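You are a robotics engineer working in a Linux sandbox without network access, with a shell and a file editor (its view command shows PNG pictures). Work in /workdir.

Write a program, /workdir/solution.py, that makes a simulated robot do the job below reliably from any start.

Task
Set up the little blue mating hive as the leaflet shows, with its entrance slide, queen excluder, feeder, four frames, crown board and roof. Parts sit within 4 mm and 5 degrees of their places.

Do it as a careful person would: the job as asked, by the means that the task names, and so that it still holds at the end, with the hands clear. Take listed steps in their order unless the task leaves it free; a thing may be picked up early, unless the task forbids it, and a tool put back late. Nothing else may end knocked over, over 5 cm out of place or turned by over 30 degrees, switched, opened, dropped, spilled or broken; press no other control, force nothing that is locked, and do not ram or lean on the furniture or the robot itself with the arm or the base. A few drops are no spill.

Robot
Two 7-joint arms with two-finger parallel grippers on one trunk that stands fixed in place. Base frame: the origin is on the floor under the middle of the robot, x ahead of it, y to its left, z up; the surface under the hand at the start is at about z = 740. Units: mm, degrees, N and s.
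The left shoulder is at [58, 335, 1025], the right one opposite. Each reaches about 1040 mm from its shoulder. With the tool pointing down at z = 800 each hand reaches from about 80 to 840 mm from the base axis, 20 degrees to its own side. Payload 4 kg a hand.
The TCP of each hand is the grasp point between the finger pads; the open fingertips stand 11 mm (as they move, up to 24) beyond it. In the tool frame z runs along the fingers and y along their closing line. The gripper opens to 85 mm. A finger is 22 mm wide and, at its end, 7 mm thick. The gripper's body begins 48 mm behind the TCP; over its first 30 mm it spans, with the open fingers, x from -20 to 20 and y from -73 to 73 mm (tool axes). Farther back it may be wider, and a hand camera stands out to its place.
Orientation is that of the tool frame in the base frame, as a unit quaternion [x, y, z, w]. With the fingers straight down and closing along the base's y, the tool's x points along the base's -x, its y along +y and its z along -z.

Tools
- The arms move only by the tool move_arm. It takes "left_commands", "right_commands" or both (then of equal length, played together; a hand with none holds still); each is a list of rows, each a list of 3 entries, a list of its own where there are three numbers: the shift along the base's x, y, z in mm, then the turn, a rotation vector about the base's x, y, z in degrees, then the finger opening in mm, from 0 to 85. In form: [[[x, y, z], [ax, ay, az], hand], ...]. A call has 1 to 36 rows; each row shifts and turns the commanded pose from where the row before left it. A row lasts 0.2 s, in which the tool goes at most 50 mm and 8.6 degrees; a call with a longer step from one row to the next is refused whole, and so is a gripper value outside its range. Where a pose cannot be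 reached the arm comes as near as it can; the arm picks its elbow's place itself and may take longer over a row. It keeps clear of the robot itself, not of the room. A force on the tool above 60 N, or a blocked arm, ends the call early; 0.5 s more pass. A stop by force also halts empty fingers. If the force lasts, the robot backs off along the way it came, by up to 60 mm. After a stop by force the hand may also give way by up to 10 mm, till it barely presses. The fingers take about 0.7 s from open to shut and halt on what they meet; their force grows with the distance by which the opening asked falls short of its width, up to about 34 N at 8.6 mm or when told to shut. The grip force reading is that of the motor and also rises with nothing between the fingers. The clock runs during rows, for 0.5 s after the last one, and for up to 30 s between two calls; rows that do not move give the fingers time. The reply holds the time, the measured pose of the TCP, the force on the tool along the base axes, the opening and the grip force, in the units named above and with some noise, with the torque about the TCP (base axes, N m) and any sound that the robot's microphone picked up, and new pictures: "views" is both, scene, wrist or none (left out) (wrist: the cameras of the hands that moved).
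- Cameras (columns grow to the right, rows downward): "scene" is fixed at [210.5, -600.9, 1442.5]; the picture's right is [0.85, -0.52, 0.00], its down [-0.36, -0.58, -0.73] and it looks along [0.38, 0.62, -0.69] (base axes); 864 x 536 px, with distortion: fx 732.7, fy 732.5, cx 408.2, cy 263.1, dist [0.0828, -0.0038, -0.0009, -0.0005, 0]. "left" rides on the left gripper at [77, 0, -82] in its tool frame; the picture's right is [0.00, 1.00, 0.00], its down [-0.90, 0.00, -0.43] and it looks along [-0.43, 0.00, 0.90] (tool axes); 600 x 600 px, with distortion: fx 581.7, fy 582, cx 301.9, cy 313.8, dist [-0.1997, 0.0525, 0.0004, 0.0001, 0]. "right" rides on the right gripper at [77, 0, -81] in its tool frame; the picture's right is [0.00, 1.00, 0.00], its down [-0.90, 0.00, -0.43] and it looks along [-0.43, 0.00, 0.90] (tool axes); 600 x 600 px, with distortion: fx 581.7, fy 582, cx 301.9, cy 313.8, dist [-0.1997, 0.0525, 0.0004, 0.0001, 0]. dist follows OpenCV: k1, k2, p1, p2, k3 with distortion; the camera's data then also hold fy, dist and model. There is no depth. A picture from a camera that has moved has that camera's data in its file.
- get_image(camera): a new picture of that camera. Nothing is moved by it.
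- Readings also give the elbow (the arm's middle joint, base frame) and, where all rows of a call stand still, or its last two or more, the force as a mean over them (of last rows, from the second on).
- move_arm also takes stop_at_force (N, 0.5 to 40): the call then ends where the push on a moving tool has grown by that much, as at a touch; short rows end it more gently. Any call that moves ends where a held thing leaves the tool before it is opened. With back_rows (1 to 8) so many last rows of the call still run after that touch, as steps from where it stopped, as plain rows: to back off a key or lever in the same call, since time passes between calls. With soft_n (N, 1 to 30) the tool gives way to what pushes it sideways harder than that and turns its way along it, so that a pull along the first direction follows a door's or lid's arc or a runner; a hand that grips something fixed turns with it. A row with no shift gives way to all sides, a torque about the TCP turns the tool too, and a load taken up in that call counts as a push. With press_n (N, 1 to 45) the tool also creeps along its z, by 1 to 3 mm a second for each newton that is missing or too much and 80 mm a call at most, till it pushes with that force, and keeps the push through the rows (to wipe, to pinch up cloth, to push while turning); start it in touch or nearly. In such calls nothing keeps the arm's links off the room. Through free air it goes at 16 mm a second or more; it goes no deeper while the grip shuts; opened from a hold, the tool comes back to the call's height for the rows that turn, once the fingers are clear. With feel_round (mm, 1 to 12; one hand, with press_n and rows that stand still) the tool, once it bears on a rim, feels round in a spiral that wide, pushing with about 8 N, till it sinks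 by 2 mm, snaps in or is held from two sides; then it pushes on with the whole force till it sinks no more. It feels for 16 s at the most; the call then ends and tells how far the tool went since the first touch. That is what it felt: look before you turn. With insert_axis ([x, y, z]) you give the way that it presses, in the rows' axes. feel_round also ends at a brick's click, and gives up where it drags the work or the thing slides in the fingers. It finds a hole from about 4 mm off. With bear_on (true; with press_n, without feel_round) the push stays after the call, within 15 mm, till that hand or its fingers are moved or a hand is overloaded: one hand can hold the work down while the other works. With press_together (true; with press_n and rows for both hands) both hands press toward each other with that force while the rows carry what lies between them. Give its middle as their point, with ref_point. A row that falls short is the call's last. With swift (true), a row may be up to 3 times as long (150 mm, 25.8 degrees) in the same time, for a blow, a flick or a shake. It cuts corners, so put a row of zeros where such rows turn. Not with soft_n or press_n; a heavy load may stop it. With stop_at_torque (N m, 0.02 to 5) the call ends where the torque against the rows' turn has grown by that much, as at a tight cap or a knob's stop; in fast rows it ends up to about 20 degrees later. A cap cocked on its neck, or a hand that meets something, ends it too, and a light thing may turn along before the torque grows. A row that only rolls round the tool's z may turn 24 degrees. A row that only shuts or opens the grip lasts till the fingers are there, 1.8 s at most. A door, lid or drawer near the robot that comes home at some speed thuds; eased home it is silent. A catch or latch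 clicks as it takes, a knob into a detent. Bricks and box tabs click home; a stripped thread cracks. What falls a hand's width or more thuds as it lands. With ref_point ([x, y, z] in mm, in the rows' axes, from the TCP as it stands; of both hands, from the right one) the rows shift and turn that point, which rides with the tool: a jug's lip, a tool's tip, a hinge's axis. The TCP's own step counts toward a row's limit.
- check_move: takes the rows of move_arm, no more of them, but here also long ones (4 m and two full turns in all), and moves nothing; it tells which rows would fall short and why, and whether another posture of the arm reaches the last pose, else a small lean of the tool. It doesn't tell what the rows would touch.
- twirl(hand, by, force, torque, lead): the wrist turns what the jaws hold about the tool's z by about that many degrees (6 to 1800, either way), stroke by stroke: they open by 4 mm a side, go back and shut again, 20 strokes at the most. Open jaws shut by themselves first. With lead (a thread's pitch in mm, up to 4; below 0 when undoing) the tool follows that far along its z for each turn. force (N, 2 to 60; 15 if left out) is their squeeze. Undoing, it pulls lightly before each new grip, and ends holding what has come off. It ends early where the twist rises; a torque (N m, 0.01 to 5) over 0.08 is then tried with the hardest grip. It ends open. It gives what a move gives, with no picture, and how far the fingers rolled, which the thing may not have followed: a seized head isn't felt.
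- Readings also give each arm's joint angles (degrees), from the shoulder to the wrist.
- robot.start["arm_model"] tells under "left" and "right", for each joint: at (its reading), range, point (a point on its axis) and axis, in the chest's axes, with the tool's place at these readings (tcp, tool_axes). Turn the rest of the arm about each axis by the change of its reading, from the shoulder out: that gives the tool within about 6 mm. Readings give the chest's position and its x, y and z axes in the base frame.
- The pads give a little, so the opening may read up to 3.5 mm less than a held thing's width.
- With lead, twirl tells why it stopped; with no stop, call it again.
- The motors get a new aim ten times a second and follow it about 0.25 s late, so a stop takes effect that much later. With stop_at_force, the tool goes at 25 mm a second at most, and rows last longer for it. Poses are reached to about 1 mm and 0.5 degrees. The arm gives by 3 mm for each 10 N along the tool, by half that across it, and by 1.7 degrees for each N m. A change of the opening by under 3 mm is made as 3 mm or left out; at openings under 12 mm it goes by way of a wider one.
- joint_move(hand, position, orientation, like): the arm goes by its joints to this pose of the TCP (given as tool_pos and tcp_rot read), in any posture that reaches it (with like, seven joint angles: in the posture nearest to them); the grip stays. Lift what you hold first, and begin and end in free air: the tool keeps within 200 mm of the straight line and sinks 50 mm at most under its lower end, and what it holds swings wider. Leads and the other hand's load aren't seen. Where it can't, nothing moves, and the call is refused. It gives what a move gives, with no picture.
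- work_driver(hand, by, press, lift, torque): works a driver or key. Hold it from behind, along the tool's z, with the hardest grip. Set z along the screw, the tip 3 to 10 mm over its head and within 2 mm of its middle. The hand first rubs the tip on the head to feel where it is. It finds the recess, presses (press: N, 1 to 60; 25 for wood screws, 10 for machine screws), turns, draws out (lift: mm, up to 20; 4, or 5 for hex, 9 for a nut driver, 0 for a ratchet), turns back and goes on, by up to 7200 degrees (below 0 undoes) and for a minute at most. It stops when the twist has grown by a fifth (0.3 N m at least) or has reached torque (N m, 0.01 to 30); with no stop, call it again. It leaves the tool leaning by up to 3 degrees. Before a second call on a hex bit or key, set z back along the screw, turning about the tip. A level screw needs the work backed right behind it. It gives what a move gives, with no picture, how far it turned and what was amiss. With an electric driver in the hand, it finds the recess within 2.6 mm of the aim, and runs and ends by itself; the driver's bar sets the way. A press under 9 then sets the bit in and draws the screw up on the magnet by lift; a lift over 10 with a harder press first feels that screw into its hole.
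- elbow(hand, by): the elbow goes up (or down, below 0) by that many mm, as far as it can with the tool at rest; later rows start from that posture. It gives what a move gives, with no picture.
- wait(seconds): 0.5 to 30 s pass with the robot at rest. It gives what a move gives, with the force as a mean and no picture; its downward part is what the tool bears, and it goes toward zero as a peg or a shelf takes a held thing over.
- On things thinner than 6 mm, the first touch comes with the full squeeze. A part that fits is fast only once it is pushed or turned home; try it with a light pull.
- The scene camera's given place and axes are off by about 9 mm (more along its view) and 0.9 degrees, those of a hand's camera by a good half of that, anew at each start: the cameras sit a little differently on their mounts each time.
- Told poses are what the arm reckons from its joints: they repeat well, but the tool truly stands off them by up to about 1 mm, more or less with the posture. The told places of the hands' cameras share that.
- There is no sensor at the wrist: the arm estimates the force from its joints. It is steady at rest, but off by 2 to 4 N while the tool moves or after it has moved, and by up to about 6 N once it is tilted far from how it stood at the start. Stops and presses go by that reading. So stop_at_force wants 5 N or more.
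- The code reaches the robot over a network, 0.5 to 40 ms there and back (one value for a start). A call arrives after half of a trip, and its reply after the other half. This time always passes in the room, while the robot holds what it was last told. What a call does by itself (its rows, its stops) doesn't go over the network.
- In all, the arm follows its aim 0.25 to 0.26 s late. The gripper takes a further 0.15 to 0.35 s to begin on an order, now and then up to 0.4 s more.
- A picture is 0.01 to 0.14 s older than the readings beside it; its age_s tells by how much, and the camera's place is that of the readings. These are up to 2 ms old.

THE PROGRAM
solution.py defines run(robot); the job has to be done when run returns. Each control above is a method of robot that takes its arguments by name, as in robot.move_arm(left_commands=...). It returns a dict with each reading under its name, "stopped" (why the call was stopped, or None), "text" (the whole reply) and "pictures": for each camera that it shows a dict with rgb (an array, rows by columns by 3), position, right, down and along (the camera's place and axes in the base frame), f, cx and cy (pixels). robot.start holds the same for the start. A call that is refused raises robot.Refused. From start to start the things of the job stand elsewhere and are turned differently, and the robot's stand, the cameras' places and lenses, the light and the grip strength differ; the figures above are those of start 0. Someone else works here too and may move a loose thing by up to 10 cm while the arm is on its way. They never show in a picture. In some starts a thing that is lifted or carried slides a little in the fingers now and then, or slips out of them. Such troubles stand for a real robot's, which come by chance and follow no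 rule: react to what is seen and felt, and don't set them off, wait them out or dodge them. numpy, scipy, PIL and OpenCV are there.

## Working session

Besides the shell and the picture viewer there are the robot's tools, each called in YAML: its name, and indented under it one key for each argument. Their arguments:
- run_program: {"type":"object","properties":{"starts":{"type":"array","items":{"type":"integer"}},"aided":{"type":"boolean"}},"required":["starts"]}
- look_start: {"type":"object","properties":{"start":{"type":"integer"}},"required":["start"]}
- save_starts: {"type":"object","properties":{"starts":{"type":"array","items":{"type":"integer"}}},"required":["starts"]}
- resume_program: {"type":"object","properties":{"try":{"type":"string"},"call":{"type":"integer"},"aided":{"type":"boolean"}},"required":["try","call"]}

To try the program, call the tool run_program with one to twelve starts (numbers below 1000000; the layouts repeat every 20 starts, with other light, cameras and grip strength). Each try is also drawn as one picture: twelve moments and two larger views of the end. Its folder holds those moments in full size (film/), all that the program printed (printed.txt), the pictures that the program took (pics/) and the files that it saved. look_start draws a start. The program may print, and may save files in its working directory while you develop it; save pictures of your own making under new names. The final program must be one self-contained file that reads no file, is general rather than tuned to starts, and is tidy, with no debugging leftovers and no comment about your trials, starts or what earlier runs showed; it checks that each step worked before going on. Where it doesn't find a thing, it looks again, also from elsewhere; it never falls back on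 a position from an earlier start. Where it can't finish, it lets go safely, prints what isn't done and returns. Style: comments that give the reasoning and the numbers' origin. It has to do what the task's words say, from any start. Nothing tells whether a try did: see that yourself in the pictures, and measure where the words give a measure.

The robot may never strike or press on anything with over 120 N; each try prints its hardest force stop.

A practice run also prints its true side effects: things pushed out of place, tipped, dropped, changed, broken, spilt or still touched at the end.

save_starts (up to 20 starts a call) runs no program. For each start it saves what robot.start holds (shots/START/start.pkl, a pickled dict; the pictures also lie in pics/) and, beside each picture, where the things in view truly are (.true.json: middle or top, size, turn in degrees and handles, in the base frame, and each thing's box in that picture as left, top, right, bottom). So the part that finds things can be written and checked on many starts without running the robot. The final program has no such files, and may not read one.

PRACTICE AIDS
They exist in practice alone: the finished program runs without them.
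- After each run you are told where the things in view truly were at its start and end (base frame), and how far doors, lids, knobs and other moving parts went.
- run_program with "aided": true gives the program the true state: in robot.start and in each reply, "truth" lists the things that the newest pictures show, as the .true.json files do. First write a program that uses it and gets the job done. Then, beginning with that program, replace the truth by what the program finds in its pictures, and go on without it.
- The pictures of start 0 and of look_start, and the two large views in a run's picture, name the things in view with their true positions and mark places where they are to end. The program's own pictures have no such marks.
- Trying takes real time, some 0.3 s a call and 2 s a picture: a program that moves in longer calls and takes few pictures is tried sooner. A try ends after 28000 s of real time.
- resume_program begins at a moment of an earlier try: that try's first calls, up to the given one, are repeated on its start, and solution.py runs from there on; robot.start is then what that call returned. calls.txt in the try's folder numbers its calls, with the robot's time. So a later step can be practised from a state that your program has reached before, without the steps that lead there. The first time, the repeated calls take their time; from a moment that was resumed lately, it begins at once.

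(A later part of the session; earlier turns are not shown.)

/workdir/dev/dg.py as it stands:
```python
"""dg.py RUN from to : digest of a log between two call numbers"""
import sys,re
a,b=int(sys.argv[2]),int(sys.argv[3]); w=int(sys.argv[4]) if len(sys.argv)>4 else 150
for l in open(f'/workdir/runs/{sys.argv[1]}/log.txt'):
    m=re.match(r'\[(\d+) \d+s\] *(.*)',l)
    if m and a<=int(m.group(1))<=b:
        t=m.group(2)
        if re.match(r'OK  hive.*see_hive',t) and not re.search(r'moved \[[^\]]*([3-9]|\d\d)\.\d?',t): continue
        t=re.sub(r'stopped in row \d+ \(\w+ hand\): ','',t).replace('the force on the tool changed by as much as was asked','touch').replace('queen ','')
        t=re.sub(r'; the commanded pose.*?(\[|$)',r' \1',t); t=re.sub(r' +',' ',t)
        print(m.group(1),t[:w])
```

run_program:
  starts: [1,2,4,5,7,8,9,11,12,13,14,16]
  aided: true

```text
start 1: the program ran to its end; ended at 736 s after 395 calls; force stops 0; side effects: none; picture: runs/026_start1/film.png
truly, at the start (base frame, mm): mating hive middle [581.0, 148.0, 801.0], turned 98.0 degrees; entrance slide middle [431.0, -289.0, 747.0], turned -79.0 degrees; queen excluder middle [623.0, -286.0, 796.0], turned -88.0 degrees; fondant feeder middle [491.0, -98.0, 796.0], turned -151.0 degrees; foundation frame middle [618.0, -75.0, 792.0], turned -88.0 degrees; foundation frame middle [619.0, -125.0, 792.0], turned -88.0 degrees; foundation frame middle [620.0, -175.0, 792.0], turned -88.0 degrees; foundation frame middle [622.0, -225.0, 792.0], turned -88.0 degrees; crown board middle [456.0, 448.0, 759.0], turned -95.0 degrees; hive roof middle [613.0, 434.0, 781.0], turned -95.0 degrees; mating hive fittings board middle [556.0, -182.0, 758.0], turned -88.0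 degrees; mating hive parts board middle [541.0, 441.0, 744.0], turned -95.0 degrees
truly, at the end (base frame, mm): mating hive middle [531.0, 108.0, 801.0], turned -90.0 degrees; hive roof middle [543.0, 106.0, 871.0], turned -90.0 degrees; mating hive parts board middle [541.0, 441.0, 744.0], turned -95.0 degrees; mating hive fittings board middle [556.0, -181.0, 758.0], turned -88.0 degrees
Trying again: the left arm was stopped: the held thing left the tool (forced)
The hive is set up.

start 2: the program crashed; ended at 829 s after 337 calls; force stops 0; side effects: none; picture: runs/026_start2/film.png
truly, at the start (base frame, mm): mating hive middle [596.0, -29.0, 801.0], turned -95.0 degrees; entrance slide middle [402.0, -334.0, 761.0], turned -56.0 degrees; queen excluder middle [551.0, -422.0, 796.0], turned -91.0 degrees; fondant feeder middle [418.0, -254.0, 796.0], turned -91.0 degrees; foundation frame middle [554.0, -211.0, 792.0], turned -91.0 degrees; foundation frame middle [553.0, -261.0, 792.0], turned -91.0 degrees; foundation frame middle [553.0, -311.0, 792.0], turned -91.0 degrees; foundation frame middle [552.0, -361.0, 792.0], turned -91.0 degrees; crown board middle [396.0, 243.0, 759.0], turned -88.0 degrees; hive roof middle [553.0, 247.0, 781.0], turned -88.0 degrees; mating hive parts board middle [481.0, 245.0, 744.0], turned -88.0 degrees; mating hive fittings board middle [488.0, -315.0, 758.0], turned -91.0 degrees
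truly, at the end (base frame, mm): mating hive middle [514.0, -23.0, 801.0], turned -89.0 degrees; queen excluder middle [410.0, -116.0, 741.0], turned 0.0 degrees; fondant feeder middle [419.0, -274.0, 796.0], turned -88.0 degrees; foundation frame middle [552.0, -228.0, 792.0], turned -88.0 degrees; foundation frame middle [554.0, -278.0, 792.0], turned -88.0 degrees; foundation frame middle [556.0, -328.0, 792.0], turned -88.0 degrees; foundation frame middle [556.0, -378.0, 792.0], turned -88.0 degrees; crown board middle [396.0, 243.0, 759.0], turned -88.0 degrees; hive roof middle [553.0, 247.0, 781.0], turned -88.0 degrees; mating hive fittings board middle [491.0, -336.0, 758.0], turned -88.0 degrees; mating hive parts board middle [481.0, 245.0, 744.0], turned -88.0 degrees; mating hive leaflet middle [814.0, -43.0, 873.0], turned -84.0 degrees
Trying again: the right arm was stopped: the held thing left the tool (forced)
Trying again: the right arm was stopped: the held thing left the tool (forced)
Trying again: the grip on the queen excluder failed: the fingers hold 47.3 mm
Trying again: the grip on the queen excluder failed: the fingers hold 50.9 mm
Trying again: the left arm was stopped: stopped in row 7 (left hand): the held thing left the tool; the comman
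Traceback (most recent call last):
  File "solution.py", line 2092, in run
    try: _run(robot)
         ~~~~^^^^^^^
  File "solution.py", line 1970, in run
    job.set_up()
    ~~~~~~~~~~^^
  File "solution.py", line 1943, in set_up
    self.recover(thing, afresh=troubles[thing] % 3 == 0)
    ~~~~~~~~~~~~^^^^^^^^^^^^^^^^^^^^^^^^^^^^^^^^^^^^^^^^
  File "solution.py", line 2074, in _rec
    return _recover(self, thing, *a, **k)
  File "solution.py", line 1920, in recover
    arm.grip(arm.load.grip.width)
    ~~~~~~~~^^^^^^^^^^^^^^^^^^^^^
  File "solution.py", line 933, in grip
    self.move(self.pose)
    ~~~~~~~~~^^^^^^^^^^^
  File "solution.py", line 2064, in _move
    r = _mv(self, *poses, **k)
  File "solution.py", line 903, in move
    reply = self.robot.move_arm(**{self.side + '_commands': rows[i:i + 36]}, **options)
Refused: 86.0 is not a number from 0 to 85

start 4: the program ran to its end; ended at 1346 s after 685 calls; force stops 0; side effects: none; picture: runs/026_start4/film.png
truly, at the start (base frame, mm): mating hive middle [617.0, -17.0, 801.0], turned 172.0 degrees; entrance slide middle [494.0, -433.0, 752.0], turned -92.0 degrees; queen excluder middle [611.0, -403.0, 796.0], turned -88.0 degrees; fondant feeder middle [492.0, -227.0, 796.0], turned 177.0 degrees; foundation frame middle [603.0, -192.0, 792.0], turned -88.0 degrees; foundation frame middle [605.0, -242.0, 792.0], turned -88.0 degrees; foundation frame middle [607.0, -291.0, 792.0], turned -88.0 degrees; foundation frame middle [609.0, -341.0, 792.0], turned -88.0 degrees; crown board middle [460.0, 275.0, 759.0], turned -90.0 degrees; hive roof middle [617.0, 275.0, 781.0], turned -90.0 degrees; mating hive fittings board middle [542.0, -299.0, 758.0], turned -88.0 degrees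; mating hive parts board middle [545.0, 275.0, 744.0], turned -90.0 degrees
truly, at the end (base frame, mm): mating hive middle [573.0, 1.0, 801.0], turned -91.0 degrees; entrance slide middle [515.0, 47.0, 787.0], turned -91.0 degrees; hive roof middle [584.0, 1.0, 871.0], turned -91.0 degrees; mating hive fittings board middle [542.0, -299.0, 758.0], turned -88.0 degrees; mating hive parts board middle [545.0, 275.0, 744.0], turned -90.0 degrees
Trying again: the right arm was stopped: the held thing left the tool (forced)
Trying again: the right arm was stopped: the held thing left the tool (forced)
Trying again: the right arm cannot reach the seat of the queen excluder
The queen excluder did not go home: stopped in row 4 (left hand): the force on the tool changed by as much as 
The queen excluder did not go home: stopped in row 4 (left hand): the force on the tool changed by as much as 
The queen excluder did not go home: stopped in row 5 (left hand): the force on the tool changed by as much as 
The queen excluder did not go home: stopped in row 5 (left hand): the force on the tool changed by as much as 
Trying again: the queen excluder would not go in
The frame did not go home: stopped in row 5 (right hand): the force on the tool changed by as much as was aske
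The frame did not go home: None
Trying again: the right arm was stopped: the held thing left the tool (forced)
Trying again: the right arm was stopped: stopped in row 21 (right hand): the held thing left the tool; the com
The crown board did not go home: stopped in row 5 (left hand): the force on the tool changed by as much as was
The hive is set up.

start 5: the program ran to its end; ended at 943 s after 476 calls; force stops 0; side effects: none; picture: runs/026_start5/film.png
truly, at the start (base frame, mm): mating hive middle [456.0, 0.0, 801.0], turned -34.0 degrees; entrance slide middle [420.0, -326.0, 752.0], turned -46.0 degrees; queen excluder middle [510.0, -421.0, 796.0], turned -90.0 degrees; fondant feeder middle [400.0, -186.0, 796.0], turned -34.0 degrees; foundation frame middle [510.0, -210.0, 792.0], turned -90.0 degrees; foundation frame middle [510.0, -260.0, 792.0], turned -90.0 degrees; foundation frame middle [510.0, -310.0, 792.0], turned -90.0 degrees; foundation frame middle [510.0, -360.0, 792.0], turned -90.0 degrees; crown board middle [359.0, 285.0, 759.0], turned -92.0 degrees; hive roof middle [516.0, 280.0, 781.0], turned -92.0 degrees; mating hive fittings board middle [445.0, -315.0, 758.0], turned -90.0 degrees; mating hive leaflet middle [784.0, -14.0, 873.0], turned -99.0 degrees; mating hive parts board middle [444.0, 282.0, 744.0], turned -92.0 degrees
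truly, at the end (base frame, mm): mating hive middle [504.0, -5.0, 801.0], turned -90.0 degrees; entrance slide middle [447.0, 41.0, 787.0], turned -90.0 degrees; hive roof middle [515.0, -6.0, 871.0], turned -90.0 degrees; mating hive fittings board middle [445.0, -315.0, 758.0], turned -90.0 degrees; mating hive parts board middle [444.0, 282.0, 744.0], turned -92.0 degrees
Trying again: the left arm was stopped: the held thing left the tool (forced)
Trying again: the frame has slipped out
Trying again: the right arm was stopped: the held thing left the tool (forced)
The hive is set up.

start 7: the program ran to its end; ended at 1505 s after 639 calls; force stops 0; side effects: none; picture: runs/026_start7/film.png
truly, at the start (base frame, mm): mating hive middle [513.0, 28.0, 801.0], turned -133.0 degrees; entrance slide middle [441.0, -312.0, 761.0], turned -26.0 degrees; queen excluder middle [609.0, -364.0, 796.0], turned -86.0 degrees; fondant feeder middle [497.0, -219.0, 796.0], turned 13.0 degrees; foundation frame middle [597.0, -155.0, 792.0], turned -86.0 degrees; foundation frame middle [600.0, -205.0, 792.0], turned -86.0 degrees; foundation frame middle [603.0, -255.0, 792.0], turned -86.0 degrees; foundation frame middle [606.0, -305.0, 792.0], turned -86.0 degrees; crown board middle [465.0, 346.0, 759.0], turned -100.0 degrees; hive roof middle [619.0, 319.0, 781.0], turned -100.0 degrees; mating hive fittings board middle [538.0, -264.0, 758.0], turned -86.0 degrees; mating hive parts board middle [548.0, 331.0, 744.0], turned -100.0 degrees
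truly, at the end (base frame, mm): mating hive middle [566.0, 12.0, 801.0], turned -90.0 degrees; entrance slide middle [470.0, 16.0, 751.0], turned -159.0 degrees; fondant feeder middle [497.0, -219.0, 796.0], turned 13.0 degrees; foundation frame middle [597.0, -155.0, 792.0], turned -86.0 degrees; foundation frame middle [600.0, -205.0, 792.0], turned -86.0 degrees; foundation frame middle [603.0, -255.0, 792.0], turned -86.0 degrees; crown board middle [465.0, 346.0, 759.0], turned -100.0 degrees; hive roof middle [619.0, 319.0, 781.0], turned -100.0 degrees; mating hive parts board middle [548.0, 331.0, 744.0], turned -100.0 degrees; mating hive fittings board middle [538.0, -264.0, 758.0], turned -86.0 degrees
Trying again: the left arm was stopped: the held thing left the tool (forced)
Stopped: the entrance slide could not be put in its place. Not in place: entrance slide, queen excluder, feeder, frame, frame, frame, frame, crown board, roof

start 8: the program ran to its end; ended at 467 s after 140 calls; force stops 0; side effects: hive slide on the floor; picture: runs/026_start8/film.png
truly, at the start (base frame, mm): mating hive middle [666.0, 86.0, 801.0], turned -17.0 degrees; entrance slide middle [487.0, -305.0, 752.0], turned 94.0 degrees; queen excluder middle [637.0, -303.0, 796.0], turned -95.0 degrees; fondant feeder middle [537.0, -133.0, 796.0], turned 53.0 degrees; foundation frame middle [654.0, -93.0, 792.0], turned -95.0 degrees; foundation frame middle [650.0, -142.0, 792.0], turned -95.0 degrees; foundation frame middle [646.0, -192.0, 792.0], turned -95.0 degrees; foundation frame middle [642.0, -242.0, 792.0], turned -95.0 degrees; crown board middle [498.0, 373.0, 759.0], turned -87.0 degrees; hive roof middle [655.0, 381.0, 781.0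], turned -87.0 degrees; mating hive fittings board middle [581.0, -192.0, 758.0], turned -95.0 degrees; mating hive parts board middle [583.0, 377.0, 744.0], turned -87.0 degrees
truly, at the end (base frame, mm): mating hive middle [570.0, 82.0, 801.0], turned -90.0 degrees; entrance slide middle [202.0, -69.0, 49.0], turned 98.0 degrees; queen excluder middle [637.0, -303.0, 796.0], turned -95.0 degrees; fondant feeder middle [537.0, -133.0, 796.0], turned 53.0 degrees; foundation frame middle [654.0, -93.0, 792.0], turned -95.0 degrees; foundation frame middle [650.0, -142.0, 792.0], turned -95.0 degrees; foundation frame middle [646.0, -192.0, 792.0], turned -95.0 degrees; foundation frame middle [642.0, -242.0, 792.0], turned -95.0 degrees; crown board middle [498.0, 373.0, 759.0], turned -87.0 degrees; hive roof middle [655.0, 381.0, 781.0], turned -87.0 degrees; mating hive fittings board middle [581.0, -192.0, 758.0], turned -95.0 degrees; mating hive parts board middle [583.0, 377.0, 744.0], turned -87.0 degrees
Trying again: the left arm was stopped: the held thing left the tool (forced)
DEV dev stop in find

start 9: the program ran to its end; ended at 790 s after 438 calls; force stops 0; side effects: none; picture: runs/026_start9/film.png
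truly, at the start (base frame, mm): mating hive middle [552.0, -106.0, 801.0], turned -159.0 degrees; entrance slide middle [513.0, -395.0, 752.0], turned 67.0 degrees; queen excluder middle [614.0, -477.0, 796.0], turned -89.0 degrees; fondant feeder middle [498.0, -312.0, 796.0], turned 47.0 degrees; foundation frame middle [611.0, -266.0, 792.0], turned -89.0 degrees; foundation frame middle [611.0, -316.0, 792.0], turned -89.0 degrees; foundation frame middle [612.0, -366.0, 792.0], turned -89.0 degrees; foundation frame middle [613.0, -416.0, 792.0], turned -89.0 degrees; crown board middle [453.0, 241.0, 759.0], turned -96.0 degrees; hive roof middle [609.0, 226.0, 781.0], turned -96.0 degrees; mating hive fittings board middle [547.0, -372.0, 758.0], turned -89.0 degrees; mating hive parts board middle [537.0, 233.0, 744.0], turned -96.0 degrees; mating hive leaflet middle [867.0, -80.0, 873.0], turned -107.0 degrees
truly, at the end (base frame, mm): mating hive middle [577.0, -48.0, 801.0], turned -90.0 degrees; entrance slide middle [520.0, -3.0, 787.0], turned -90.0 degrees; hive roof middle [589.0, -49.0, 871.0], turned -90.0 degrees; mating hive fittings board middle [547.0, -372.0, 758.0], turned -89.0 degrees; mating hive parts board middle [537.0, 233.0, 744.0], turned -96.0 degrees
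Trying again: the right arm was stopped: the held thing left the tool (forced)
Trying again: the left arm was stopped: the held thing left the tool (forced)
Trying again: the grip on the crown board failed: stopped in row 4 (left hand): the force on the tool changed 
The hive is set up.

start 11: the program ran to its end; ended at 699 s after 400 calls; force stops 0; side effects: none; picture: runs/026_start11/film.png
truly, at the start (base frame, mm): mating hive middle [458.0, 22.0, 801.0], turned -136.0 degrees; entrance slide middle [482.0, -255.0, 752.0], turned -38.0 degrees; queen excluder middle [560.0, -371.0, 796.0], turned -90.0 degrees; fondant feeder middle [422.0, -191.0, 796.0], turned 93.0 degrees; foundation frame middle [560.0, -160.0, 792.0], turned -90.0 degrees; foundation frame middle [560.0, -210.0, 792.0], turned -90.0 degrees; foundation frame middle [560.0, -260.0, 792.0], turned -90.0 degrees; foundation frame middle [560.0, -310.0, 792.0], turned -90.0 degrees; crown board middle [404.0, 320.0, 759.0], turned -87.0 degrees; hive roof middle [560.0, 329.0, 781.0], turned -87.0 degrees; mating hive fittings board middle [495.0, -265.0, 758.0], turned -90.0 degrees; mating hive parts board middle [488.0, 325.0, 744.0], turned -87.0 degrees; mating hive leaflet middle [827.0, -67.0, 873.0], turned -73.0 degrees
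truly, at the end (base frame, mm): mating hive middle [522.0, 19.0, 801.0], turned -89.0 degrees; hive roof middle [533.0, 17.0, 871.0], turned -89.0 degrees; mating hive parts board middle [488.0, 325.0, 744.0], turned -87.0 degrees; mating hive fittings board middle [495.0, -265.0, 758.0], turned -90.0 degrees
The hive is set up.

start 12: the program ran to its end; ended at 1355 s after 488 calls; force stops 0; side effects: hive frame4 on the floor; picture: runs/026_start12/film.png
truly, at the start (base frame, mm): mating hive middle [654.0, 94.0, 801.0], turned 74.0 degrees; entrance slide middle [430.0, -302.0, 752.0], turned 47.0 degrees; queen excluder middle [595.0, -310.0, 796.0], turned -94.0 degrees; fondant feeder middle [484.0, -73.0, 796.0], turned 122.0 degrees; foundation frame middle [609.0, -99.0, 792.0], turned -94.0 degrees; foundation frame middle [605.0, -149.0, 792.0], turned -94.0 degrees; foundation frame middle [602.0, -199.0, 792.0], turned -94.0 degrees; foundation frame middle [599.0, -249.0, 792.0], turned -94.0 degrees; crown board middle [455.0, 380.0, 759.0], turned -91.0 degrees; hive roof middle [612.0, 376.0, 781.0], turned -91.0 degrees; mating hive fittings board middle [537.0, -200.0, 758.0], turned -94.0 degrees; mating hive parts board middle [540.0, 378.0, 744.0], turned -91.0 degrees
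truly, at the end (base frame, mm): mating hive middle [597.0, 101.0, 801.0], turned -90.0 degrees; entrance slide middle [539.0, 146.0, 787.0], turned -90.0 degrees; queen excluder middle [608.0, 61.0, 800.0], turned -90.0 degrees; fondant feeder middle [608.0, 31.0, 800.0], turned 90.0 degrees; foundation frame middle [607.0, 178.0, 806.0], turned 90.0 degrees; foundation frame middle [609.0, 147.0, 806.0], turned -90.0 degrees; foundation frame middle [607.0, 116.0, 806.0], turned 90.0 degrees; crown board middle [455.0, 380.0, 759.0], turned -91.0 degrees; hive roof middle [612.0, 376.0, 781.0], turned -91.0 degrees; mating hive fittings board middle [537.0, -200.0, 758.0], turned -94.0 degrees; mating hive parts board middle [540.0, 378.0, 744.0], turned -91.0 degrees; mating hive leaflet middle [881.0, 81.0, 873.0], turned -93.0 degrees
Trying again: the left arm was stopped: stopped in row 9 (left hand): the held thing left the tool; the comman
Trying again: the frame has slipped out
Trying again: no grip was found for the frame
Trying again: no grip was found for the frame
Trying again: no grip was found for the frame
Trying again: the right arm was stopped: stopped in row 19 (right hand): the held thing left the tool; the com
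Trying again: the right arm was stopped: the held thing left the tool (forced)
DEV dev stop in find

start 13: the program ran to its end; ended at 1188 s after 570 calls; force stops 0; side effects: none; picture: runs/026_start13/film.png
truly, at the start (base frame, mm): mating hive middle [543.0, 48.0, 801.0], turned -171.0 degrees; entrance slide middle [496.0, -300.0, 752.0], turned -48.0 degrees; queen excluder middle [588.0, -329.0, 796.0], turned -94.0 degrees; fondant feeder middle [500.0, -126.0, 796.0], turned -165.0 degrees; foundation frame middle [603.0, -118.0, 792.0], turned -94.0 degrees; foundation frame middle [599.0, -168.0, 792.0], turned -94.0 degrees; foundation frame middle [596.0, -218.0, 792.0], turned -94.0 degrees; foundation frame middle [592.0, -268.0, 792.0], turned -94.0 degrees; crown board middle [463.0, 366.0, 759.0], turned -88.0 degrees; hive roof middle [682.0, 334.0, 779.0], turned -86.0 degrees; mating hive parts board middle [548.0, 370.0, 744.0], turned -88.0 degrees; mating hive fittings board middle [530.0, -218.0, 758.0], turned -94.0 degrees; mating hive leaflet middle [878.0, 93.0, 873.0], turned -92.0 degrees
truly, at the end (base frame, mm): mating hive middle [560.0, 67.0, 801.0], turned -90.0 degrees; hive roof middle [572.0, 66.0, 871.0], turned -89.0 degrees; mating hive parts board middle [548.0, 370.0, 744.0], turned -88.0 degrees; mating hive fittings board middle [530.0, -218.0, 758.0], turned -94.0 degrees
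Trying again: the right arm was stopped: the held thing left the tool (forced)
Trying again: the queen excluder has slipped out
Trying again: the right arm was stopped: the held thing left the tool (forced)
Trying again: the left arm was stopped: stopped in row 20 (left hand): the held thing left the tool; the comma
Trying again: the frame has slipped out
The crown board did not go home: stopped in row 5 (left hand): the force on the tool changed by as much as was
The hive is set up.

start 14: the program ran to its end; ended at 472 s after 140 calls; force stops 0; side effects: cherries clip4 tipped; picture: runs/026_start14/film.png
truly, at the start (base frame, mm): mating hive middle [659.0, 20.0, 801.0], turned -3.0 degrees; entrance slide middle [547.0, -323.0, 752.0], turned 49.0 degrees; queen excluder middle [648.0, -420.0, 796.0], turned -92.0 degrees; fondant feeder middle [512.0, -198.0, 796.0], turned 24.0 degrees; foundation frame middle [655.0, -209.0, 792.0], turned -92.0 degrees; foundation frame middle [653.0, -259.0, 792.0], turned -92.0 degrees; foundation frame middle [652.0, -309.0, 792.0], turned -92.0 degrees; foundation frame middle [650.0, -359.0, 792.0], turned -92.0 degrees; crown board middle [511.0, 299.0, 759.0], turned -97.0 degrees; hive roof middle [667.0, 278.0, 781.0], turned -97.0 degrees; mating hive fittings board middle [587.0, -312.0, 758.0], turned -92.0 degrees; mating hive parts board middle [595.0, 288.0, 744.0], turned -97.0 degrees
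truly, at the end (base frame, mm): mating hive middle [614.0, -4.0, 801.0], turned -90.0 degrees; queen excluder middle [648.0, -420.0, 796.0], turned -92.0 degrees; fondant feeder middle [512.0, -198.0, 796.0], turned 24.0 degrees; foundation frame middle [655.0, -209.0, 792.0], turned -92.0 degrees; foundation frame middle [653.0, -259.0, 792.0], turned -92.0 degrees; foundation frame middle [652.0, -309.0, 792.0], turned -92.0 degrees; foundation frame middle [650.0, -359.0, 792.0], turned -92.0 degrees; crown board middle [511.0, 299.0, 759.0], turned -97.0 degrees; hive roof middle [667.0, 278.0, 781.0], turned -97.0 degrees; mating hive leaflet middle [928.0, 38.0, 873.0], turned -94.0 degrees; mating hive fittings board middle [587.0, -312.0, 758.0], turned -92.0 degrees; mating hive parts board middle [595.0, 288.0, 744.0], turned -97.0 degrees
Trying again: the left arm was stopped: stopped in row 4 (left hand): the held thing left the tool; the comman
DEV dev stop in find

start 16: the program crashed; ended at 422 s after 173 calls; force stops 0; side effects: none; picture: runs/026_start16/film.png
truly, at the start (base frame, mm): mating hive middle [424.0, 38.0, 801.0], turned 53.0 degrees; entrance slide middle [415.0, -384.0, 750.0], turned 169.0 degrees; queen excluder middle [510.0, -371.0, 796.0], turned -90.0 degrees; fondant feeder middle [386.0, -211.0, 796.0], turned -19.0 degrees; foundation frame middle [510.0, -160.0, 792.0], turned -90.0 degrees; foundation frame middle [510.0, -210.0, 792.0], turned -90.0 degrees; foundation frame middle [510.0, -260.0, 792.0], turned -90.0 degrees; foundation frame middle [510.0, -310.0, 792.0], turned -90.0 degrees; crown board middle [346.0, 311.0, 759.0], turned 73.0 degrees; hive roof middle [517.0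, 325.0, 781.0], turned -90.0 degrees; mating hive fittings board middle [445.0, -265.0, 758.0], turned -90.0 degrees; mating hive parts board middle [445.0, 325.0, 744.0], turned -90.0 degrees; mating hive leaflet middle [761.0, 83.0, 873.0], turned -91.0 degrees
truly, at the end (base frame, mm): mating hive middle [473.0, 19.0, 801.0], turned -90.0 degrees; queen excluder middle [290.0, -67.0, 741.0], turned -176.0 degrees; fondant feeder middle [386.0, -211.0, 796.0], turned -18.0 degrees; foundation frame middle [510.0, -160.0, 792.0], turned -90.0 degrees; foundation frame middle [510.0, -310.0, 792.0], turned -90.0 degrees; crown board middle [346.0, 311.0, 759.0], turned 73.0 degrees; hive roof middle [517.0, 325.0, 781.0], turned -90.0 degrees; mating hive fittings board middle [445.0, -265.0, 758.0], turned -90.0 degrees; mating hive parts board middle [445.0, 325.0, 744.0], turned -90.0 degrees
Trying again: the right arm was stopped: the held thing left the tool (forced)
Trying again: the left arm was stopped: stopped in row 3 (left hand): the held thing left the tool; the comman
Traceback (most recent call last):
  File "solution.py", line 2092, in run
    try: _run(robot)
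         ~~~~^^^^^^^
  File "solution.py", line 1970, in run
    job.set_up()
    ~~~~~~~~~~^^
  File "solution.py", line 1943, in set_up
    self.recover(thing, afresh=troubles[thing] % 3 == 0)
    ~~~~~~~~~~~~^^^^^^^^^^^^^^^^^^^^^^^^^^^^^^^^^^^^^^^^
  File "solution.py", line 2074, in _rec
    return _recover(self, thing, *a, **k)
  File "solution.py", line 1920, in recover
    arm.grip(arm.load.grip.width)
    ~~~~~~~~^^^^^^^^^^^^^^^^^^^^^
  File "solution.py", line 933, in grip
    self.move(self.pose)
    ~~~~~~~~~^^^^^^^^^^^
  File "solution.py", line 2064, in _move
    r = _mv(self, *poses, **k)
  File "solution.py", line 903, in move
    reply = self.robot.move_arm(**{self.side + '_commands': rows[i:i + 36]}, **options)
Refused: 86.0 is not a number from 0 to 85
```

```bash
cd /workdir; grep -h "FORCED DROP" runs/026_*/log.txt /dev/null | head -0; for s in 1 2 4 5 7 8 9 12 13 14 16; do echo "== $s"; grep -E "FORCED DROP|left the tool.*\[" runs/026_start$s/log.txt | cut -c1-150; done; python3 dev/dg.py 026_start14 75 112 160 | grep -Ev '^[0-9]+ no .*spot$'; grep -E "^(9[0-9]|10[0-9]) " runs/026_start14/moves.txt | cut -c1-220
```

```text
== 1
[323 616s] FORCED DROP crown board (515.6 204.5 873.6 y85.9 l1.2) hive (540.6 109.7 740.0 y-90.4 l0.0)
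== 2
[73 197s] FORCED DROP entrance slide (425.4 -299.0 889.8 y-58.4 l95.8) hive (524.9 -23.6 740.0 y-89.8 l0.0)
[163 381s] FORCED DROP queen excluder (530.1 -196.8 866.3 y-89.1 l2.3) hive (524.0 -24.3 740.0 y-89.6 l0.0)
[336 828s] STOP left stopped in row 7 (left hand): the held thing left the tool; the commanded pose is now the measured one [-0.9 -3.6  0.8] ['go', 't
== 4
[72 197s] FORCED DROP entrance slide (476.2 -191.7 871.5 y-154.7 l45.0) hive (583.2 0.1 740.0 y-90.8 l0.0)
[174 391s] FORCED DROP queen excluder (582.5 -49.8 866.0 y-90.7 l0.4) hive (583.3 0.3 740.0 y-90.7 l0.0)
[513 1022s] FORCED DROP frame (586.4 -72.4 866.7 y-90.1 l1.1) hive (583.4 0.7 740.0 y-90.9 l0.0)
[540 1110s] STOP right stopped in row 21 (right hand): the held thing left the tool; the commanded pose is now the measured one [ 3.7 -0.2 -2.5] ['go'
== 5
[94 226s] FORCED DROP entrance slide (444.3 -144.8 911.4 y27.4 l71.5) hive (515.3 -6.5 740.0 y-90.2 l0.0)
[351 682s] FORCED DROP frame (514.8 9.4 835.9 y-90.3 l0.1) hive (514.8 -5.1 740.0 y-90.3 l0.0)
[385 814s] FORCED DROP frame (511.7 -113.7 867.2 y-88.8 l1.2) hive (514.8 -5.1 740.0 y-90.3 l0.0)
== 7
[75 209s] FORCED DROP entrance slide (451.6 -19.6 906.3 y-25.7 l106.7) hive (577.7 13.8 740.0 y-89.8 l0.0)
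== 8
[87 220s] FORCED DROP entrance slide (510.7 -100.2 871.8 y46.9 l38.3) hive (580.1 81.2 740.0 y-90.5 l0.0)
== 9
[71 200s] FORCED DROP entrance slide (474.5 -523.7 867.0 y66.5 l70.0) hive (588.1 -48.1 740.0 y-90.3 l0.0)
[327 593s] FORCED DROP crown board (468.6 206.0 867.6 y83.9 l0.9) hive (587.7 -47.6 740.0 y-90.2 l0.0)
== 12
[192 392s] STOP left stopped in row 9 (left hand): the held thing left the tool; the commanded pose is now the measured one [-1.1 -0.2 -0.4] ['go', 't
[270 572s] FORCED DROP frame (607.5 144.7 817.5 y-89.9 l0.3) hive (607.6 100.5 740.0 y-89.9 l0.0)
[361 954s] STOP right stopped in row 19 (right hand): the held thing left the tool; the commanded pose is now the measured one [ 0.8 -0.5 -2.5] ['go',
[442 1131s] FORCED DROP frame (600.7 -19.8 866.8 y-89.2 l2.4) hive (607.1 101.9 740.0 y-90.0 l0.0)
== 13
[131 292s] FORCED DROP queen excluder (573.9 -20.4 865.0 y-89.1 l1.1) hive (573.2 65.7 740.0 y-89.2 l0.0)
[132 294s] STOP right stopped in row 7 (right hand): the held thing left the tool; the commanded pose is now the measured one [-0.2 -2.6  0.3] ['set_i
[187 435s] STOP right stopped in row 20 (right hand): the held thing left the tool; the commanded pose is now the measured one [-1.1 -1.8  1.8] ['set_
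[188 436s] STOP right stopped in row 1 (right hand): the held thing left the tool; the commanded pose is now the measured one [-0.3 -1.4  0.9] ['recov
[351 696s] FORCED DROP frame (571.4 16.1 865.9 y-89.4 l1.0) hive (571.0 68.8 740.0 y-89.6 l0.0)
[400 823s] STOP left stopped in row 20 (left hand): the held thing left the tool; the commanded pose is now the measured one [ 2.1 -1.1 -0.3] ['go', '
[457 968s] STOP left stopped in row 5 (left hand): the held thing left the tool; the commanded pose is now the measured one [1.1 0.5 0.7] ['set_in', '
== 14
[95 231s] STOP left stopped in row 4 (left hand): the held thing left the tool; the commanded pose is now the measured one [0.5 3.  0.4] ['go', 'trave
== 16
[132 305s] FORCED DROP queen excluder (487.1 -107.4 866.4 y-87.9 l1.5) hive (483.7 18.0 740.0 y-89.6 l0.0)
[172 422s] STOP left stopped in row 3 (left hand): the held thing left the tool; the commanded pose is now the measured one [ 0.3 -0.2 -1.1] ['go', 't
79 OK entrance slide (452.2 15.1 822.2 y165.8 l28.5) 0.93/0.97 moved [-1.1 -0.7 -0.7] [0.6 0.7 0.2] v22 inhand
87 shut_on entrance slide opening 16.0 F[2.1 0.4 0.7] 0.0cpu
87 let_go entrance slide over seat 70.2 F [-1.1 -1.6 1.6]
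93 swing_to right True 0.0cpu
95 STOP left the held thing left the tool [0.5 3. 0.4] ['go', 'travel', '_move']
95 TEXT heard: thud
95 PRINT Trying again: the left arm was stopped: the held thing left the tool 
96 TEXT heard: thud, thud
96 find entrance slide
102 no entrance slide (471.1 6.8 851.0 y176.3 l32.2) 0.24/0.02 moved [-20.9 -2.7 -16.1] [12. 9.9 15.3] v25 find
102 OK entrance slide (525.9 -164.9 817.5 y113.9 l174.6) 0.76/0.50 moved [-140.3 121.1 -79.2] [148. -63.4 -2.4] v25 spot
109 no entrance slide (531.0 -180.7 823.5 y114.2 l176.9) 0.64/0.50 moved [-16.8 -2.1 -5.2] [-6.8 4.8 -0.4] v28 confirm
90 t223.3 right [464.5 -31.5 898.9] J[-29, 55, -62, 111, -7, 23, 62] dJ65 F[-2.3  0.8 -1.7] open 50.2 jaw 50 ['_letgo', 'let_go', '_move']  
91 t224.2 right [465.6 -77.6 937. ] J[-38, 51, -66, 110, -7, 32, 62] dJ66 F[-1.5 -1.  -1.3] open 50.2 jaw 50 ['fit', 'hand_over', '_move']  
92 t224.9 right [465.6 -77.8 956.2] J[-39, 49, -67, 108, -8, 34, 61] dJ67 F[-2.2 -0.9 -2. ] open 50.2 jaw 50 ['rest', 'travel', '_move']  
93 t228.6 right [ 399.5 -470.1 1050. ] J[-24, 9, -2, 96, 0, 75, 22] dJ2 F[1.3 0.7 0.1] open 50.2 jaw 50 ['rest', 'travel', 'g']  
94 t229.5 right [ 400.5 -470.  1050.1] J[-24, 9, -2, 96, 0, 75, 22] dJ2 F[-0.2  0.3  0.1] open 50.2 jaw 50 ['rest', 'travel', '_move']  
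95 t230.7 left [484.5  56.3 932.3] J[12, 42, -1, 79, -35, 78, -71] dJ1 F[0.5 3.  0.4] open 0.0 jaw 0 ['go', 'travel', '_move'] stopped in row 4 (left hand): the held thing left the tool; the commanded pose is now the mea
96 t231.8 left [484.5  56.3 932.4] J[12, 42, -1, 79, -35, 78, -71] dJ1 F[0.5 2.8 0.4] open 16.0 jaw 16 ['recover', 'grip', '_move']  
97 t235.3 left [ 525.2  113.3 1057.5] J[29, 28, 7, 67, -4, 85, -76] dJ7 F[-1.8  0.2 -4.2] open 85.1 jaw 85.0 ['go', 'travel', '_move']  
99 t239.1 left [ 444.3   53.2 1070.8] J[25, 6, -12, 101, 2, 48, -2] dJ12 F[0.7 1.3 0.3] open 85.1 jaw 85.0 ['go', 'travel', '_move']  
101 t242.9 left [ 412.4  -42.7 1057.3] J[31, 31, -28, 66, 14, 86, 69] dJ28 F[ 0.   0.4 -1.5] open 85.1 jaw 85.0 ['go', 'travel', '_move']  
103 t278.6 left [ 399.9  470.4 1050.2] J[-15, 8, 8, 97, -1, 75, 24] dJ8 F[ 0.   1.4 -2.2] open 85.1 jaw 85.0 ['rest', 'travel', '_move']  
104 t281.9 right [ 484.5 -181.3  952. ] J[5, 12, -17, 119, 10, 25, -9] dJ17 F[-1.4 -0.8 -0.6] open 84.7 jaw 85.0 ['go', 'travel', '_move']  
106 t285.9 right [ 487.5 -122.7  945.4] J[5, 33, -38, 89, 26, 67, 70] dJ38 F[-1.3  0.3  0.7] open 84.7 jaw 85.0 ['go', 'travel', '_move']  
108 t292.8 right [ 523.9 -227.6  946.6] J[14, 28, 8, 90, -10, 64, -84] dJ8 F[-2.3  1.8  0.1] open 84.7 jaw 85.0 ['go', 'travel', '_move']  
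```

View /workdir/runs/026_start14/film.png

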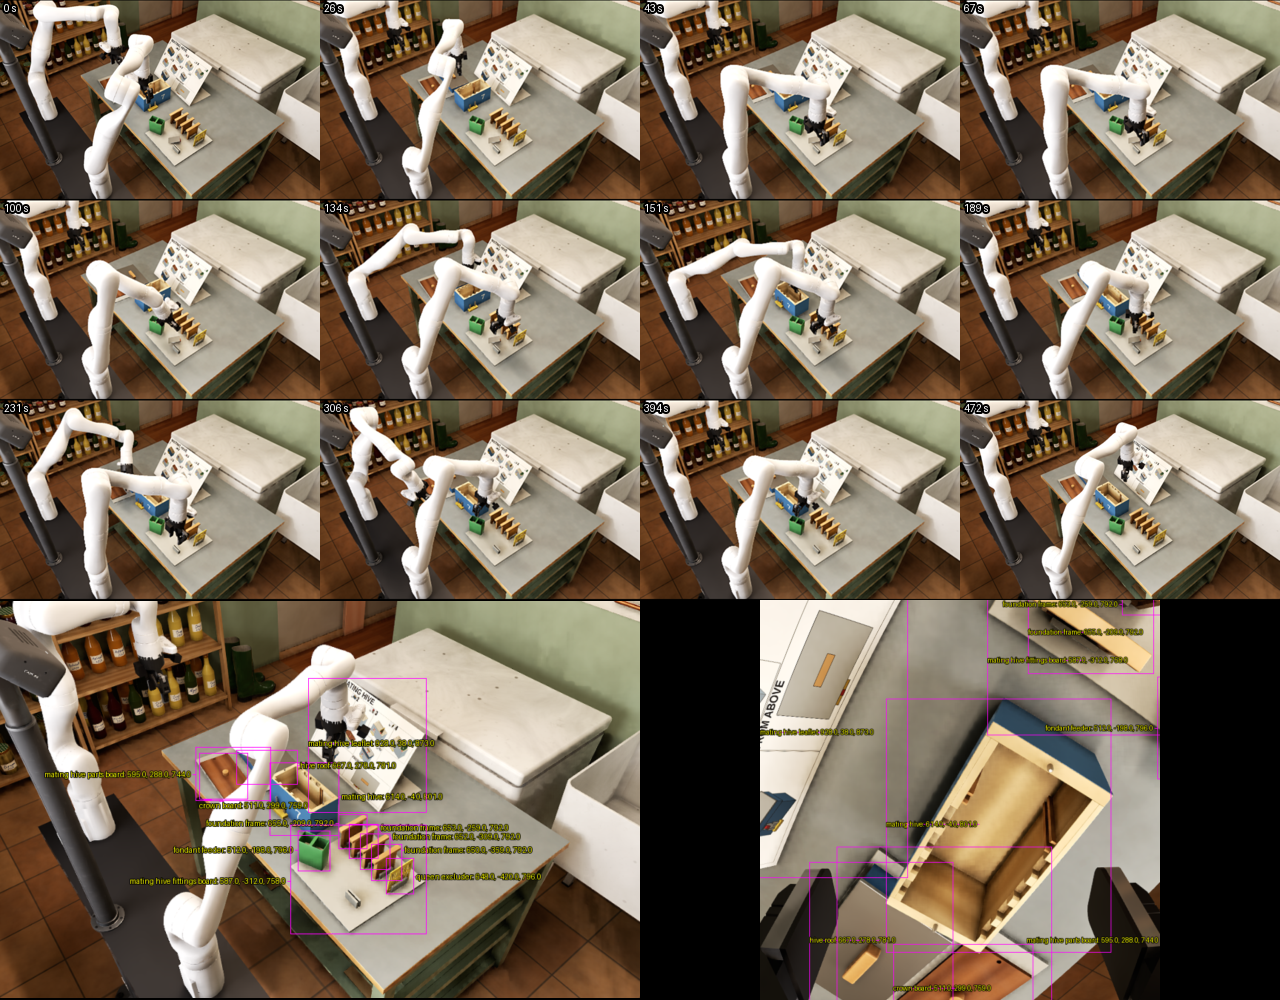

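```bash
cd /workdir && for r in 015 016 021 022 023 024 025 026; do python3 dev/ev.py $r 2>/dev/null | awk -v r=$r '/^==/{s=$2} /SLIP/{print s, $0}' | cut -c1-150; done
```

```text
016_start2   SLIP [93 236s] ST entrance slide dt 34 moved [-222.  138.    7.] 0 ['line_up', 'settle', '_move'] stopped in row 1
016_start12   SLIP [270 492s] S frame dt 4 moved [-70. 124. 121.] 0 ['go', 'travel', '_move'] stopped in row 13 (ri
016_start12   SLIP [450 815s] S roof dt 20 moved [-141. -269.  148.] 0 ['set_in', 'feel_to', '_move'] stopped in row 2
016_start12   SLIP [450 815s] P roof dt 20 moved [-141. -269.  148.] 0 ['set_in', 'feel_to', '_move'] stopped in row 2
016_start13   SLIP [141 305s] S queen excluder dt 29 moved [-117.  364.   35.] 0 ['set_in', 'feel_to', '_move'] stopped in row 2
016_start13   SLIP [141 305s] P queen excluder dt 29 moved [-117.  364.   35.] 0 ['set_in', 'feel_to', '_move'] stopped in row 2
016_start13   SLIP [142 306s] S queen excluder dt 30 moved [-127.  333.   86.] 0 ['rest', 'travel', '_move'] stopped in row 2 (r
016_start13   SLIP [237 510s] S frame dt 5 moved [-100.  190.  120.] 0 ['go', 'travel', '_move'] stopped in row 18 (ri
016_start13   SLIP [354 720s] S frame dt 20 moved [-121.  327.   58.] 0 ['set_in', 'feel_to', '_move'] stopped in row 1
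016_start13   SLIP [354 720s] P frame dt 20 moved [-121.  327.   58.] 0 ['set_in', 'feel_to', '_move'] stopped in row 1
016_start13   SLIP [388 853s] S crown board dt 1 moved [-0.  1. 30.] 0 ['fetch', 'take', '_move'] stopped in row 4 (le
016_start14   SLIP [291 517s] S frame dt 2 moved [ 0.  0. 30.] 0 ['fetch', 'take', '_move'] stopped in row 4 (ri
021_start6   SLIP [220 489s] P feeder dt 27 moved [ 27. 124.  54.] 0 ['fit', 'set_in', 'feel_to']
021_start13   SLIP [457 1130s]  frame dt 8 moved [ 31.  -4. 154.] 0 ['go', 'travel', '_move'] stopped in row 22 (le
021_start18   SLIP [260 716s] S queen excluder dt 296 moved [ -15.  235. -109.] 0 ['shut_on', 'grip', '_move'] stopped in row 1 (
022_start20   SLIP [213 484s] S queen excluder dt 6 moved [-51. 231. 118.] 0 ['go', 'travel', '_move'] stopped in row 19 (ri
022_start20   SLIP [566 1211s]  crown board dt 2 moved [ 0.  0. 30.] 0 ['fetch', 'take', '_move'] stopped in row 4 (le
022_start23   SLIP [95 243s] ST entrance slide dt 21 moved [-40. 251.   7.] 0 ['go', 'travel', '_move'] stopped in row 36 (le
022_start31   SLIP [298 559s] S frame dt 6 moved [-67. 233. 117.] 0 ['go', 'travel', '_move'] stopped in row 19 (ri
024_start52   SLIP [241 486s] S frame dt 12 moved [ -1. 199. 120.] 0 ['go', 'travel', '_move'] stopped in row 17 (ri
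025_start52   SLIP [424 786s] S roof dt 2 moved [ 0. -0. 29.] 0 ['fetch', 'take', '_move'] stopped in row 4 (le
026_start2   SLIP [336 828s] S queen excluder dt 4 moved [  7. -41. 140.] 0 ['go', 'travel', '_move'] stopped in row 7 (lef
026_start4   SLIP [540 1110s]  frame dt 7 moved [   7. -163.  126.] 0 ['go', 'travel', '_move'] stopped in row 21 (ri
026_start5   SLIP [352 685s] P frame dt 19 moved [  5. 320.  88.] 0 ['fit', 'set_in', 'feel_to']
026_start12   SLIP [192 392s] S frame dt 4 moved [ -1.  82. 119.] 0 ['go', 'travel', '_move'] stopped in row 9 (lef
026_start12   SLIP [271 574s] P frame dt 28 moved [  3. 294.  76.] 0 ['fit', 'set_in', 'feel_to']
026_start12   SLIP [361 954s] S frame dt 11 moved [  4. 249. 120.] 0 ['go', 'travel', '_move'] stopped in row 19 (ri
026_start13   SLIP [132 294s] S queen excluder dt 9 moved [-12. 329. 117.] 0 ['set_in', 'go', 'travel'] stopped in row 7 (ri
026_start13   SLIP [187 435s] S queen excluder dt 29 moved [ 35.  28. -24.] 0 ['set_in', 'feel_to', '_move'] stopped in row 2
026_start13   SLIP [187 435s] P queen excluder dt 29 moved [ 35.  28. -24.] 0 ['set_in', 'feel_to', '_move'] stopped in row 2
026_start13   SLIP [188 436s] S queen excluder dt 30 moved [ 35.  28. -23.] 3 ['recover', 'grip', '_move'] stopped in row 1 (
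026_start13   SLIP [400 823s] S frame dt 15 moved [21. 78. 83.] 0 ['go', 'travel', '_move'] stopped in row 20 (le
026_start13   SLIP [457 968s] S frame dt 41 moved [ 60. 218.  -7.] 0 ['set_in', 'feel_to', '_move'] stopped in row 5
026_start13   SLIP [457 968s] P frame dt 41 moved [ 60. 218.  -7.] 0 ['set_in', 'feel_to', '_move'] stopped in row 5
026_start14   SLIP [95 231s] ST entrance slide dt 11 moved [ 2. -0. 51.] 0 ['go', 'travel', '_move'] stopped in row 4 (lef
026_start16   SLIP [172 422s] S queen excluder dt 4 moved [ 1.  1. 78.] 0 ['go', 'travel', '_move'] stopped in row 3 (lef
```

```bash
cd /workdir && python3 dev/dg.py 026_start7 60 200 150 | grep -Ev '^[0-9]+ no .*spot$' | head -70
```

```text
60 OK hive (577.7 13.8 740.3 y-89.8 l0.1) 0.96/0.80 moved [-0.5 0. 0.3] [0.1 0.1 0.2] v19 confirm
60 meeting (441.8 175.2 843.9 y-14.6 l46.2) grip[0] w16 at [ 0. -20.3 76.2] z[0.0, 0.26, -0.97] 0.3cpu
60 choose_grip entrance slide left grip[1577] w70 at [ 0. 8. 35.] z[0.0, -1.0, 0.0] lean 58 4.8cpu
65 OK entrance slide (448.6 -277.0 765.3 y-25.9 l90.1) 0.79/0.50 moved [-0.3 -0.4 -0.1] [0.3 0.7 0. ] v20 last_look
73 shut_on entrance slide opening 70.0 F[-1.4 1.5 -0.4] 0.0cpu
74 meeting (441.8 175.2 843.9 y-14.6 l46.2) grip[0] w16 at [ 0. -20.3 76.2] z[0.0, 0.26, -0.97] 0.3cpu
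75 FORCED DROP entrance slide (451.6 -19.6 906.3 y-25.7 l106.7) hive (577.7 13.8 740.0 y-89.8 l0.0)
76 TEXT heard: thud
76 PRINT Trying again: the left arm was stopped: the held thing left the tool (forced)
77 find entrance slide
84 no entrance slide (446.5 9.7 890.7 y-11.5 l107.8) 0.13/0.50 moved [-12.1 -13.3 -0.9] [ 3. 12.8 -5.7] v23 find
84 OK entrance slide (462.7 72.2 740.3 y-165.0 l89.2) 0.94/0.83 moved [ -46.4 -172.4 -19.1] [ 55.5 20.1 155. ] v23 find
91 OK entrance slide (462.3 72.9 741.2 y-164.7 l90.4) 0.89/0.83 moved [ 0.2 -0.8 -0.7] [-1.1 -0.3 1.4] v26 confirm
91 check_seat entrance slide SEATED=False [] 14.2cpu
91 choose_grip None 0.7cpu
91 choose_push left [474.6 35.1 776.3] -> [445.2 18.1 776.3] 0.5cpu
94 swing_to left True 0.0cpu
97 OK entrance slide (462.2 72.6 741.2 y-166.1 l89.3) 0.85/0.97 moved [ 0.2 -0.1 0.2] [1.1 1.4 0.4] v27 last_look
104 find entrance slide
110 OK entrance slide (461.7 72.2 742.7 y-164.5 l90.5) 0.92/0.83 moved [-32.1 -1.1 -9.1] [-1.3 -1.6 -0.6] v30 find
116 swing_to left True 0.0cpu
118 OK entrance slide (461.6 71.5 741.1 y-164.4 l90.6) 0.91/0.88 moved [0.3 1.6 0.7] [-0.1 -0. -0. ] v33 confirm
118 choose_grip None 0.7cpu
118 choose_push left [472.3 32.7 776. ] -> [442.9 15.7 776. ] 0.5cpu
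122 OK entrance slide (461.7 71.0 739.3 y-165.2 l89.2) 0.84/0.97 moved [0. 1.7 0.6] [ 1.4 0.8 -2. ] v34 last_look
129 find entrance slide
133 swing_to left True 0.0cpu
137 OK entrance slide (461.5 71.2 742.1 y-164.2 l90.1) 0.91/0.81 moved [-32.6 -3.9 -9.2] [-0.8 -1.1 1.9] v37 find
143 OK entrance slide (461.8 70.6 741.0 y-164.2 l90.3) 0.89/0.92 moved [-0.1 1.2 0.7] [-0.2 0. 0.1] v40 confirm
143 choose_grip None 0.7cpu
143 choose_push left [474.4 32.9 776.3] -> [445. 15.9 776.3] 0.5cpu
147 OK entrance slide (462.0 69.9 740.2 y-166.1 l88.4) 0.85/0.97 moved [-0. 0.8 0.8] [1.9 1.9 0.7] v41 last_look
154 find entrance slide
160 OK entrance slide (460.7 69.7 741.8 y-163.7 l89.8) 0.92/0.86 moved [-31.4 -1.3 -9.6] [-1.5 -2.4 -0.7] v44 find
166 OK entrance slide (460.8 69.0 740.8 y-163.8 l90.4) 0.89/0.92 moved [0.1 1. 0.7] [-0.6 0.1 -0. ] v47 confirm
166 choose_grip None 0.7cpu
166 choose_push left [472. 30.4 776. ] -> [442.6 13.4 776. ] 0.5cpu
170 OK entrance slide (460.4 68.1 740.4 y-164.8 l89.2) 0.85/0.97 moved [0.6 0.4 0.8] [ 1.2 1. -2.8] v48 last_look
177 find entrance slide
183 OK entrance slide (460.6 69.1 742.1 y-163.6 l90.2) 0.91/0.85 moved [-33.2 -3.3 -9.5] [-1. -1.2 2.9] v51 find
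189 swing_to left True 0.0cpu
191 OK entrance slide (460.7 68.5 740.9 y-163.6 l90.5) 0.89/0.92 moved [0.1 1.1 0.6] [-0.3 0. 0.1] v54 confirm
191 choose_grip None 0.6cpu
191 choose_push left [472. 29.9 775.9] -> [442.6 12.9 775.9] 0.4cpu
195 OK entrance slide (459.7 67.4 740.7 y-164.3 l89.5) 0.85/0.97 moved [1.3 0.2 0.8] [ 1. 0.7 -3.1] v55 last_look
```

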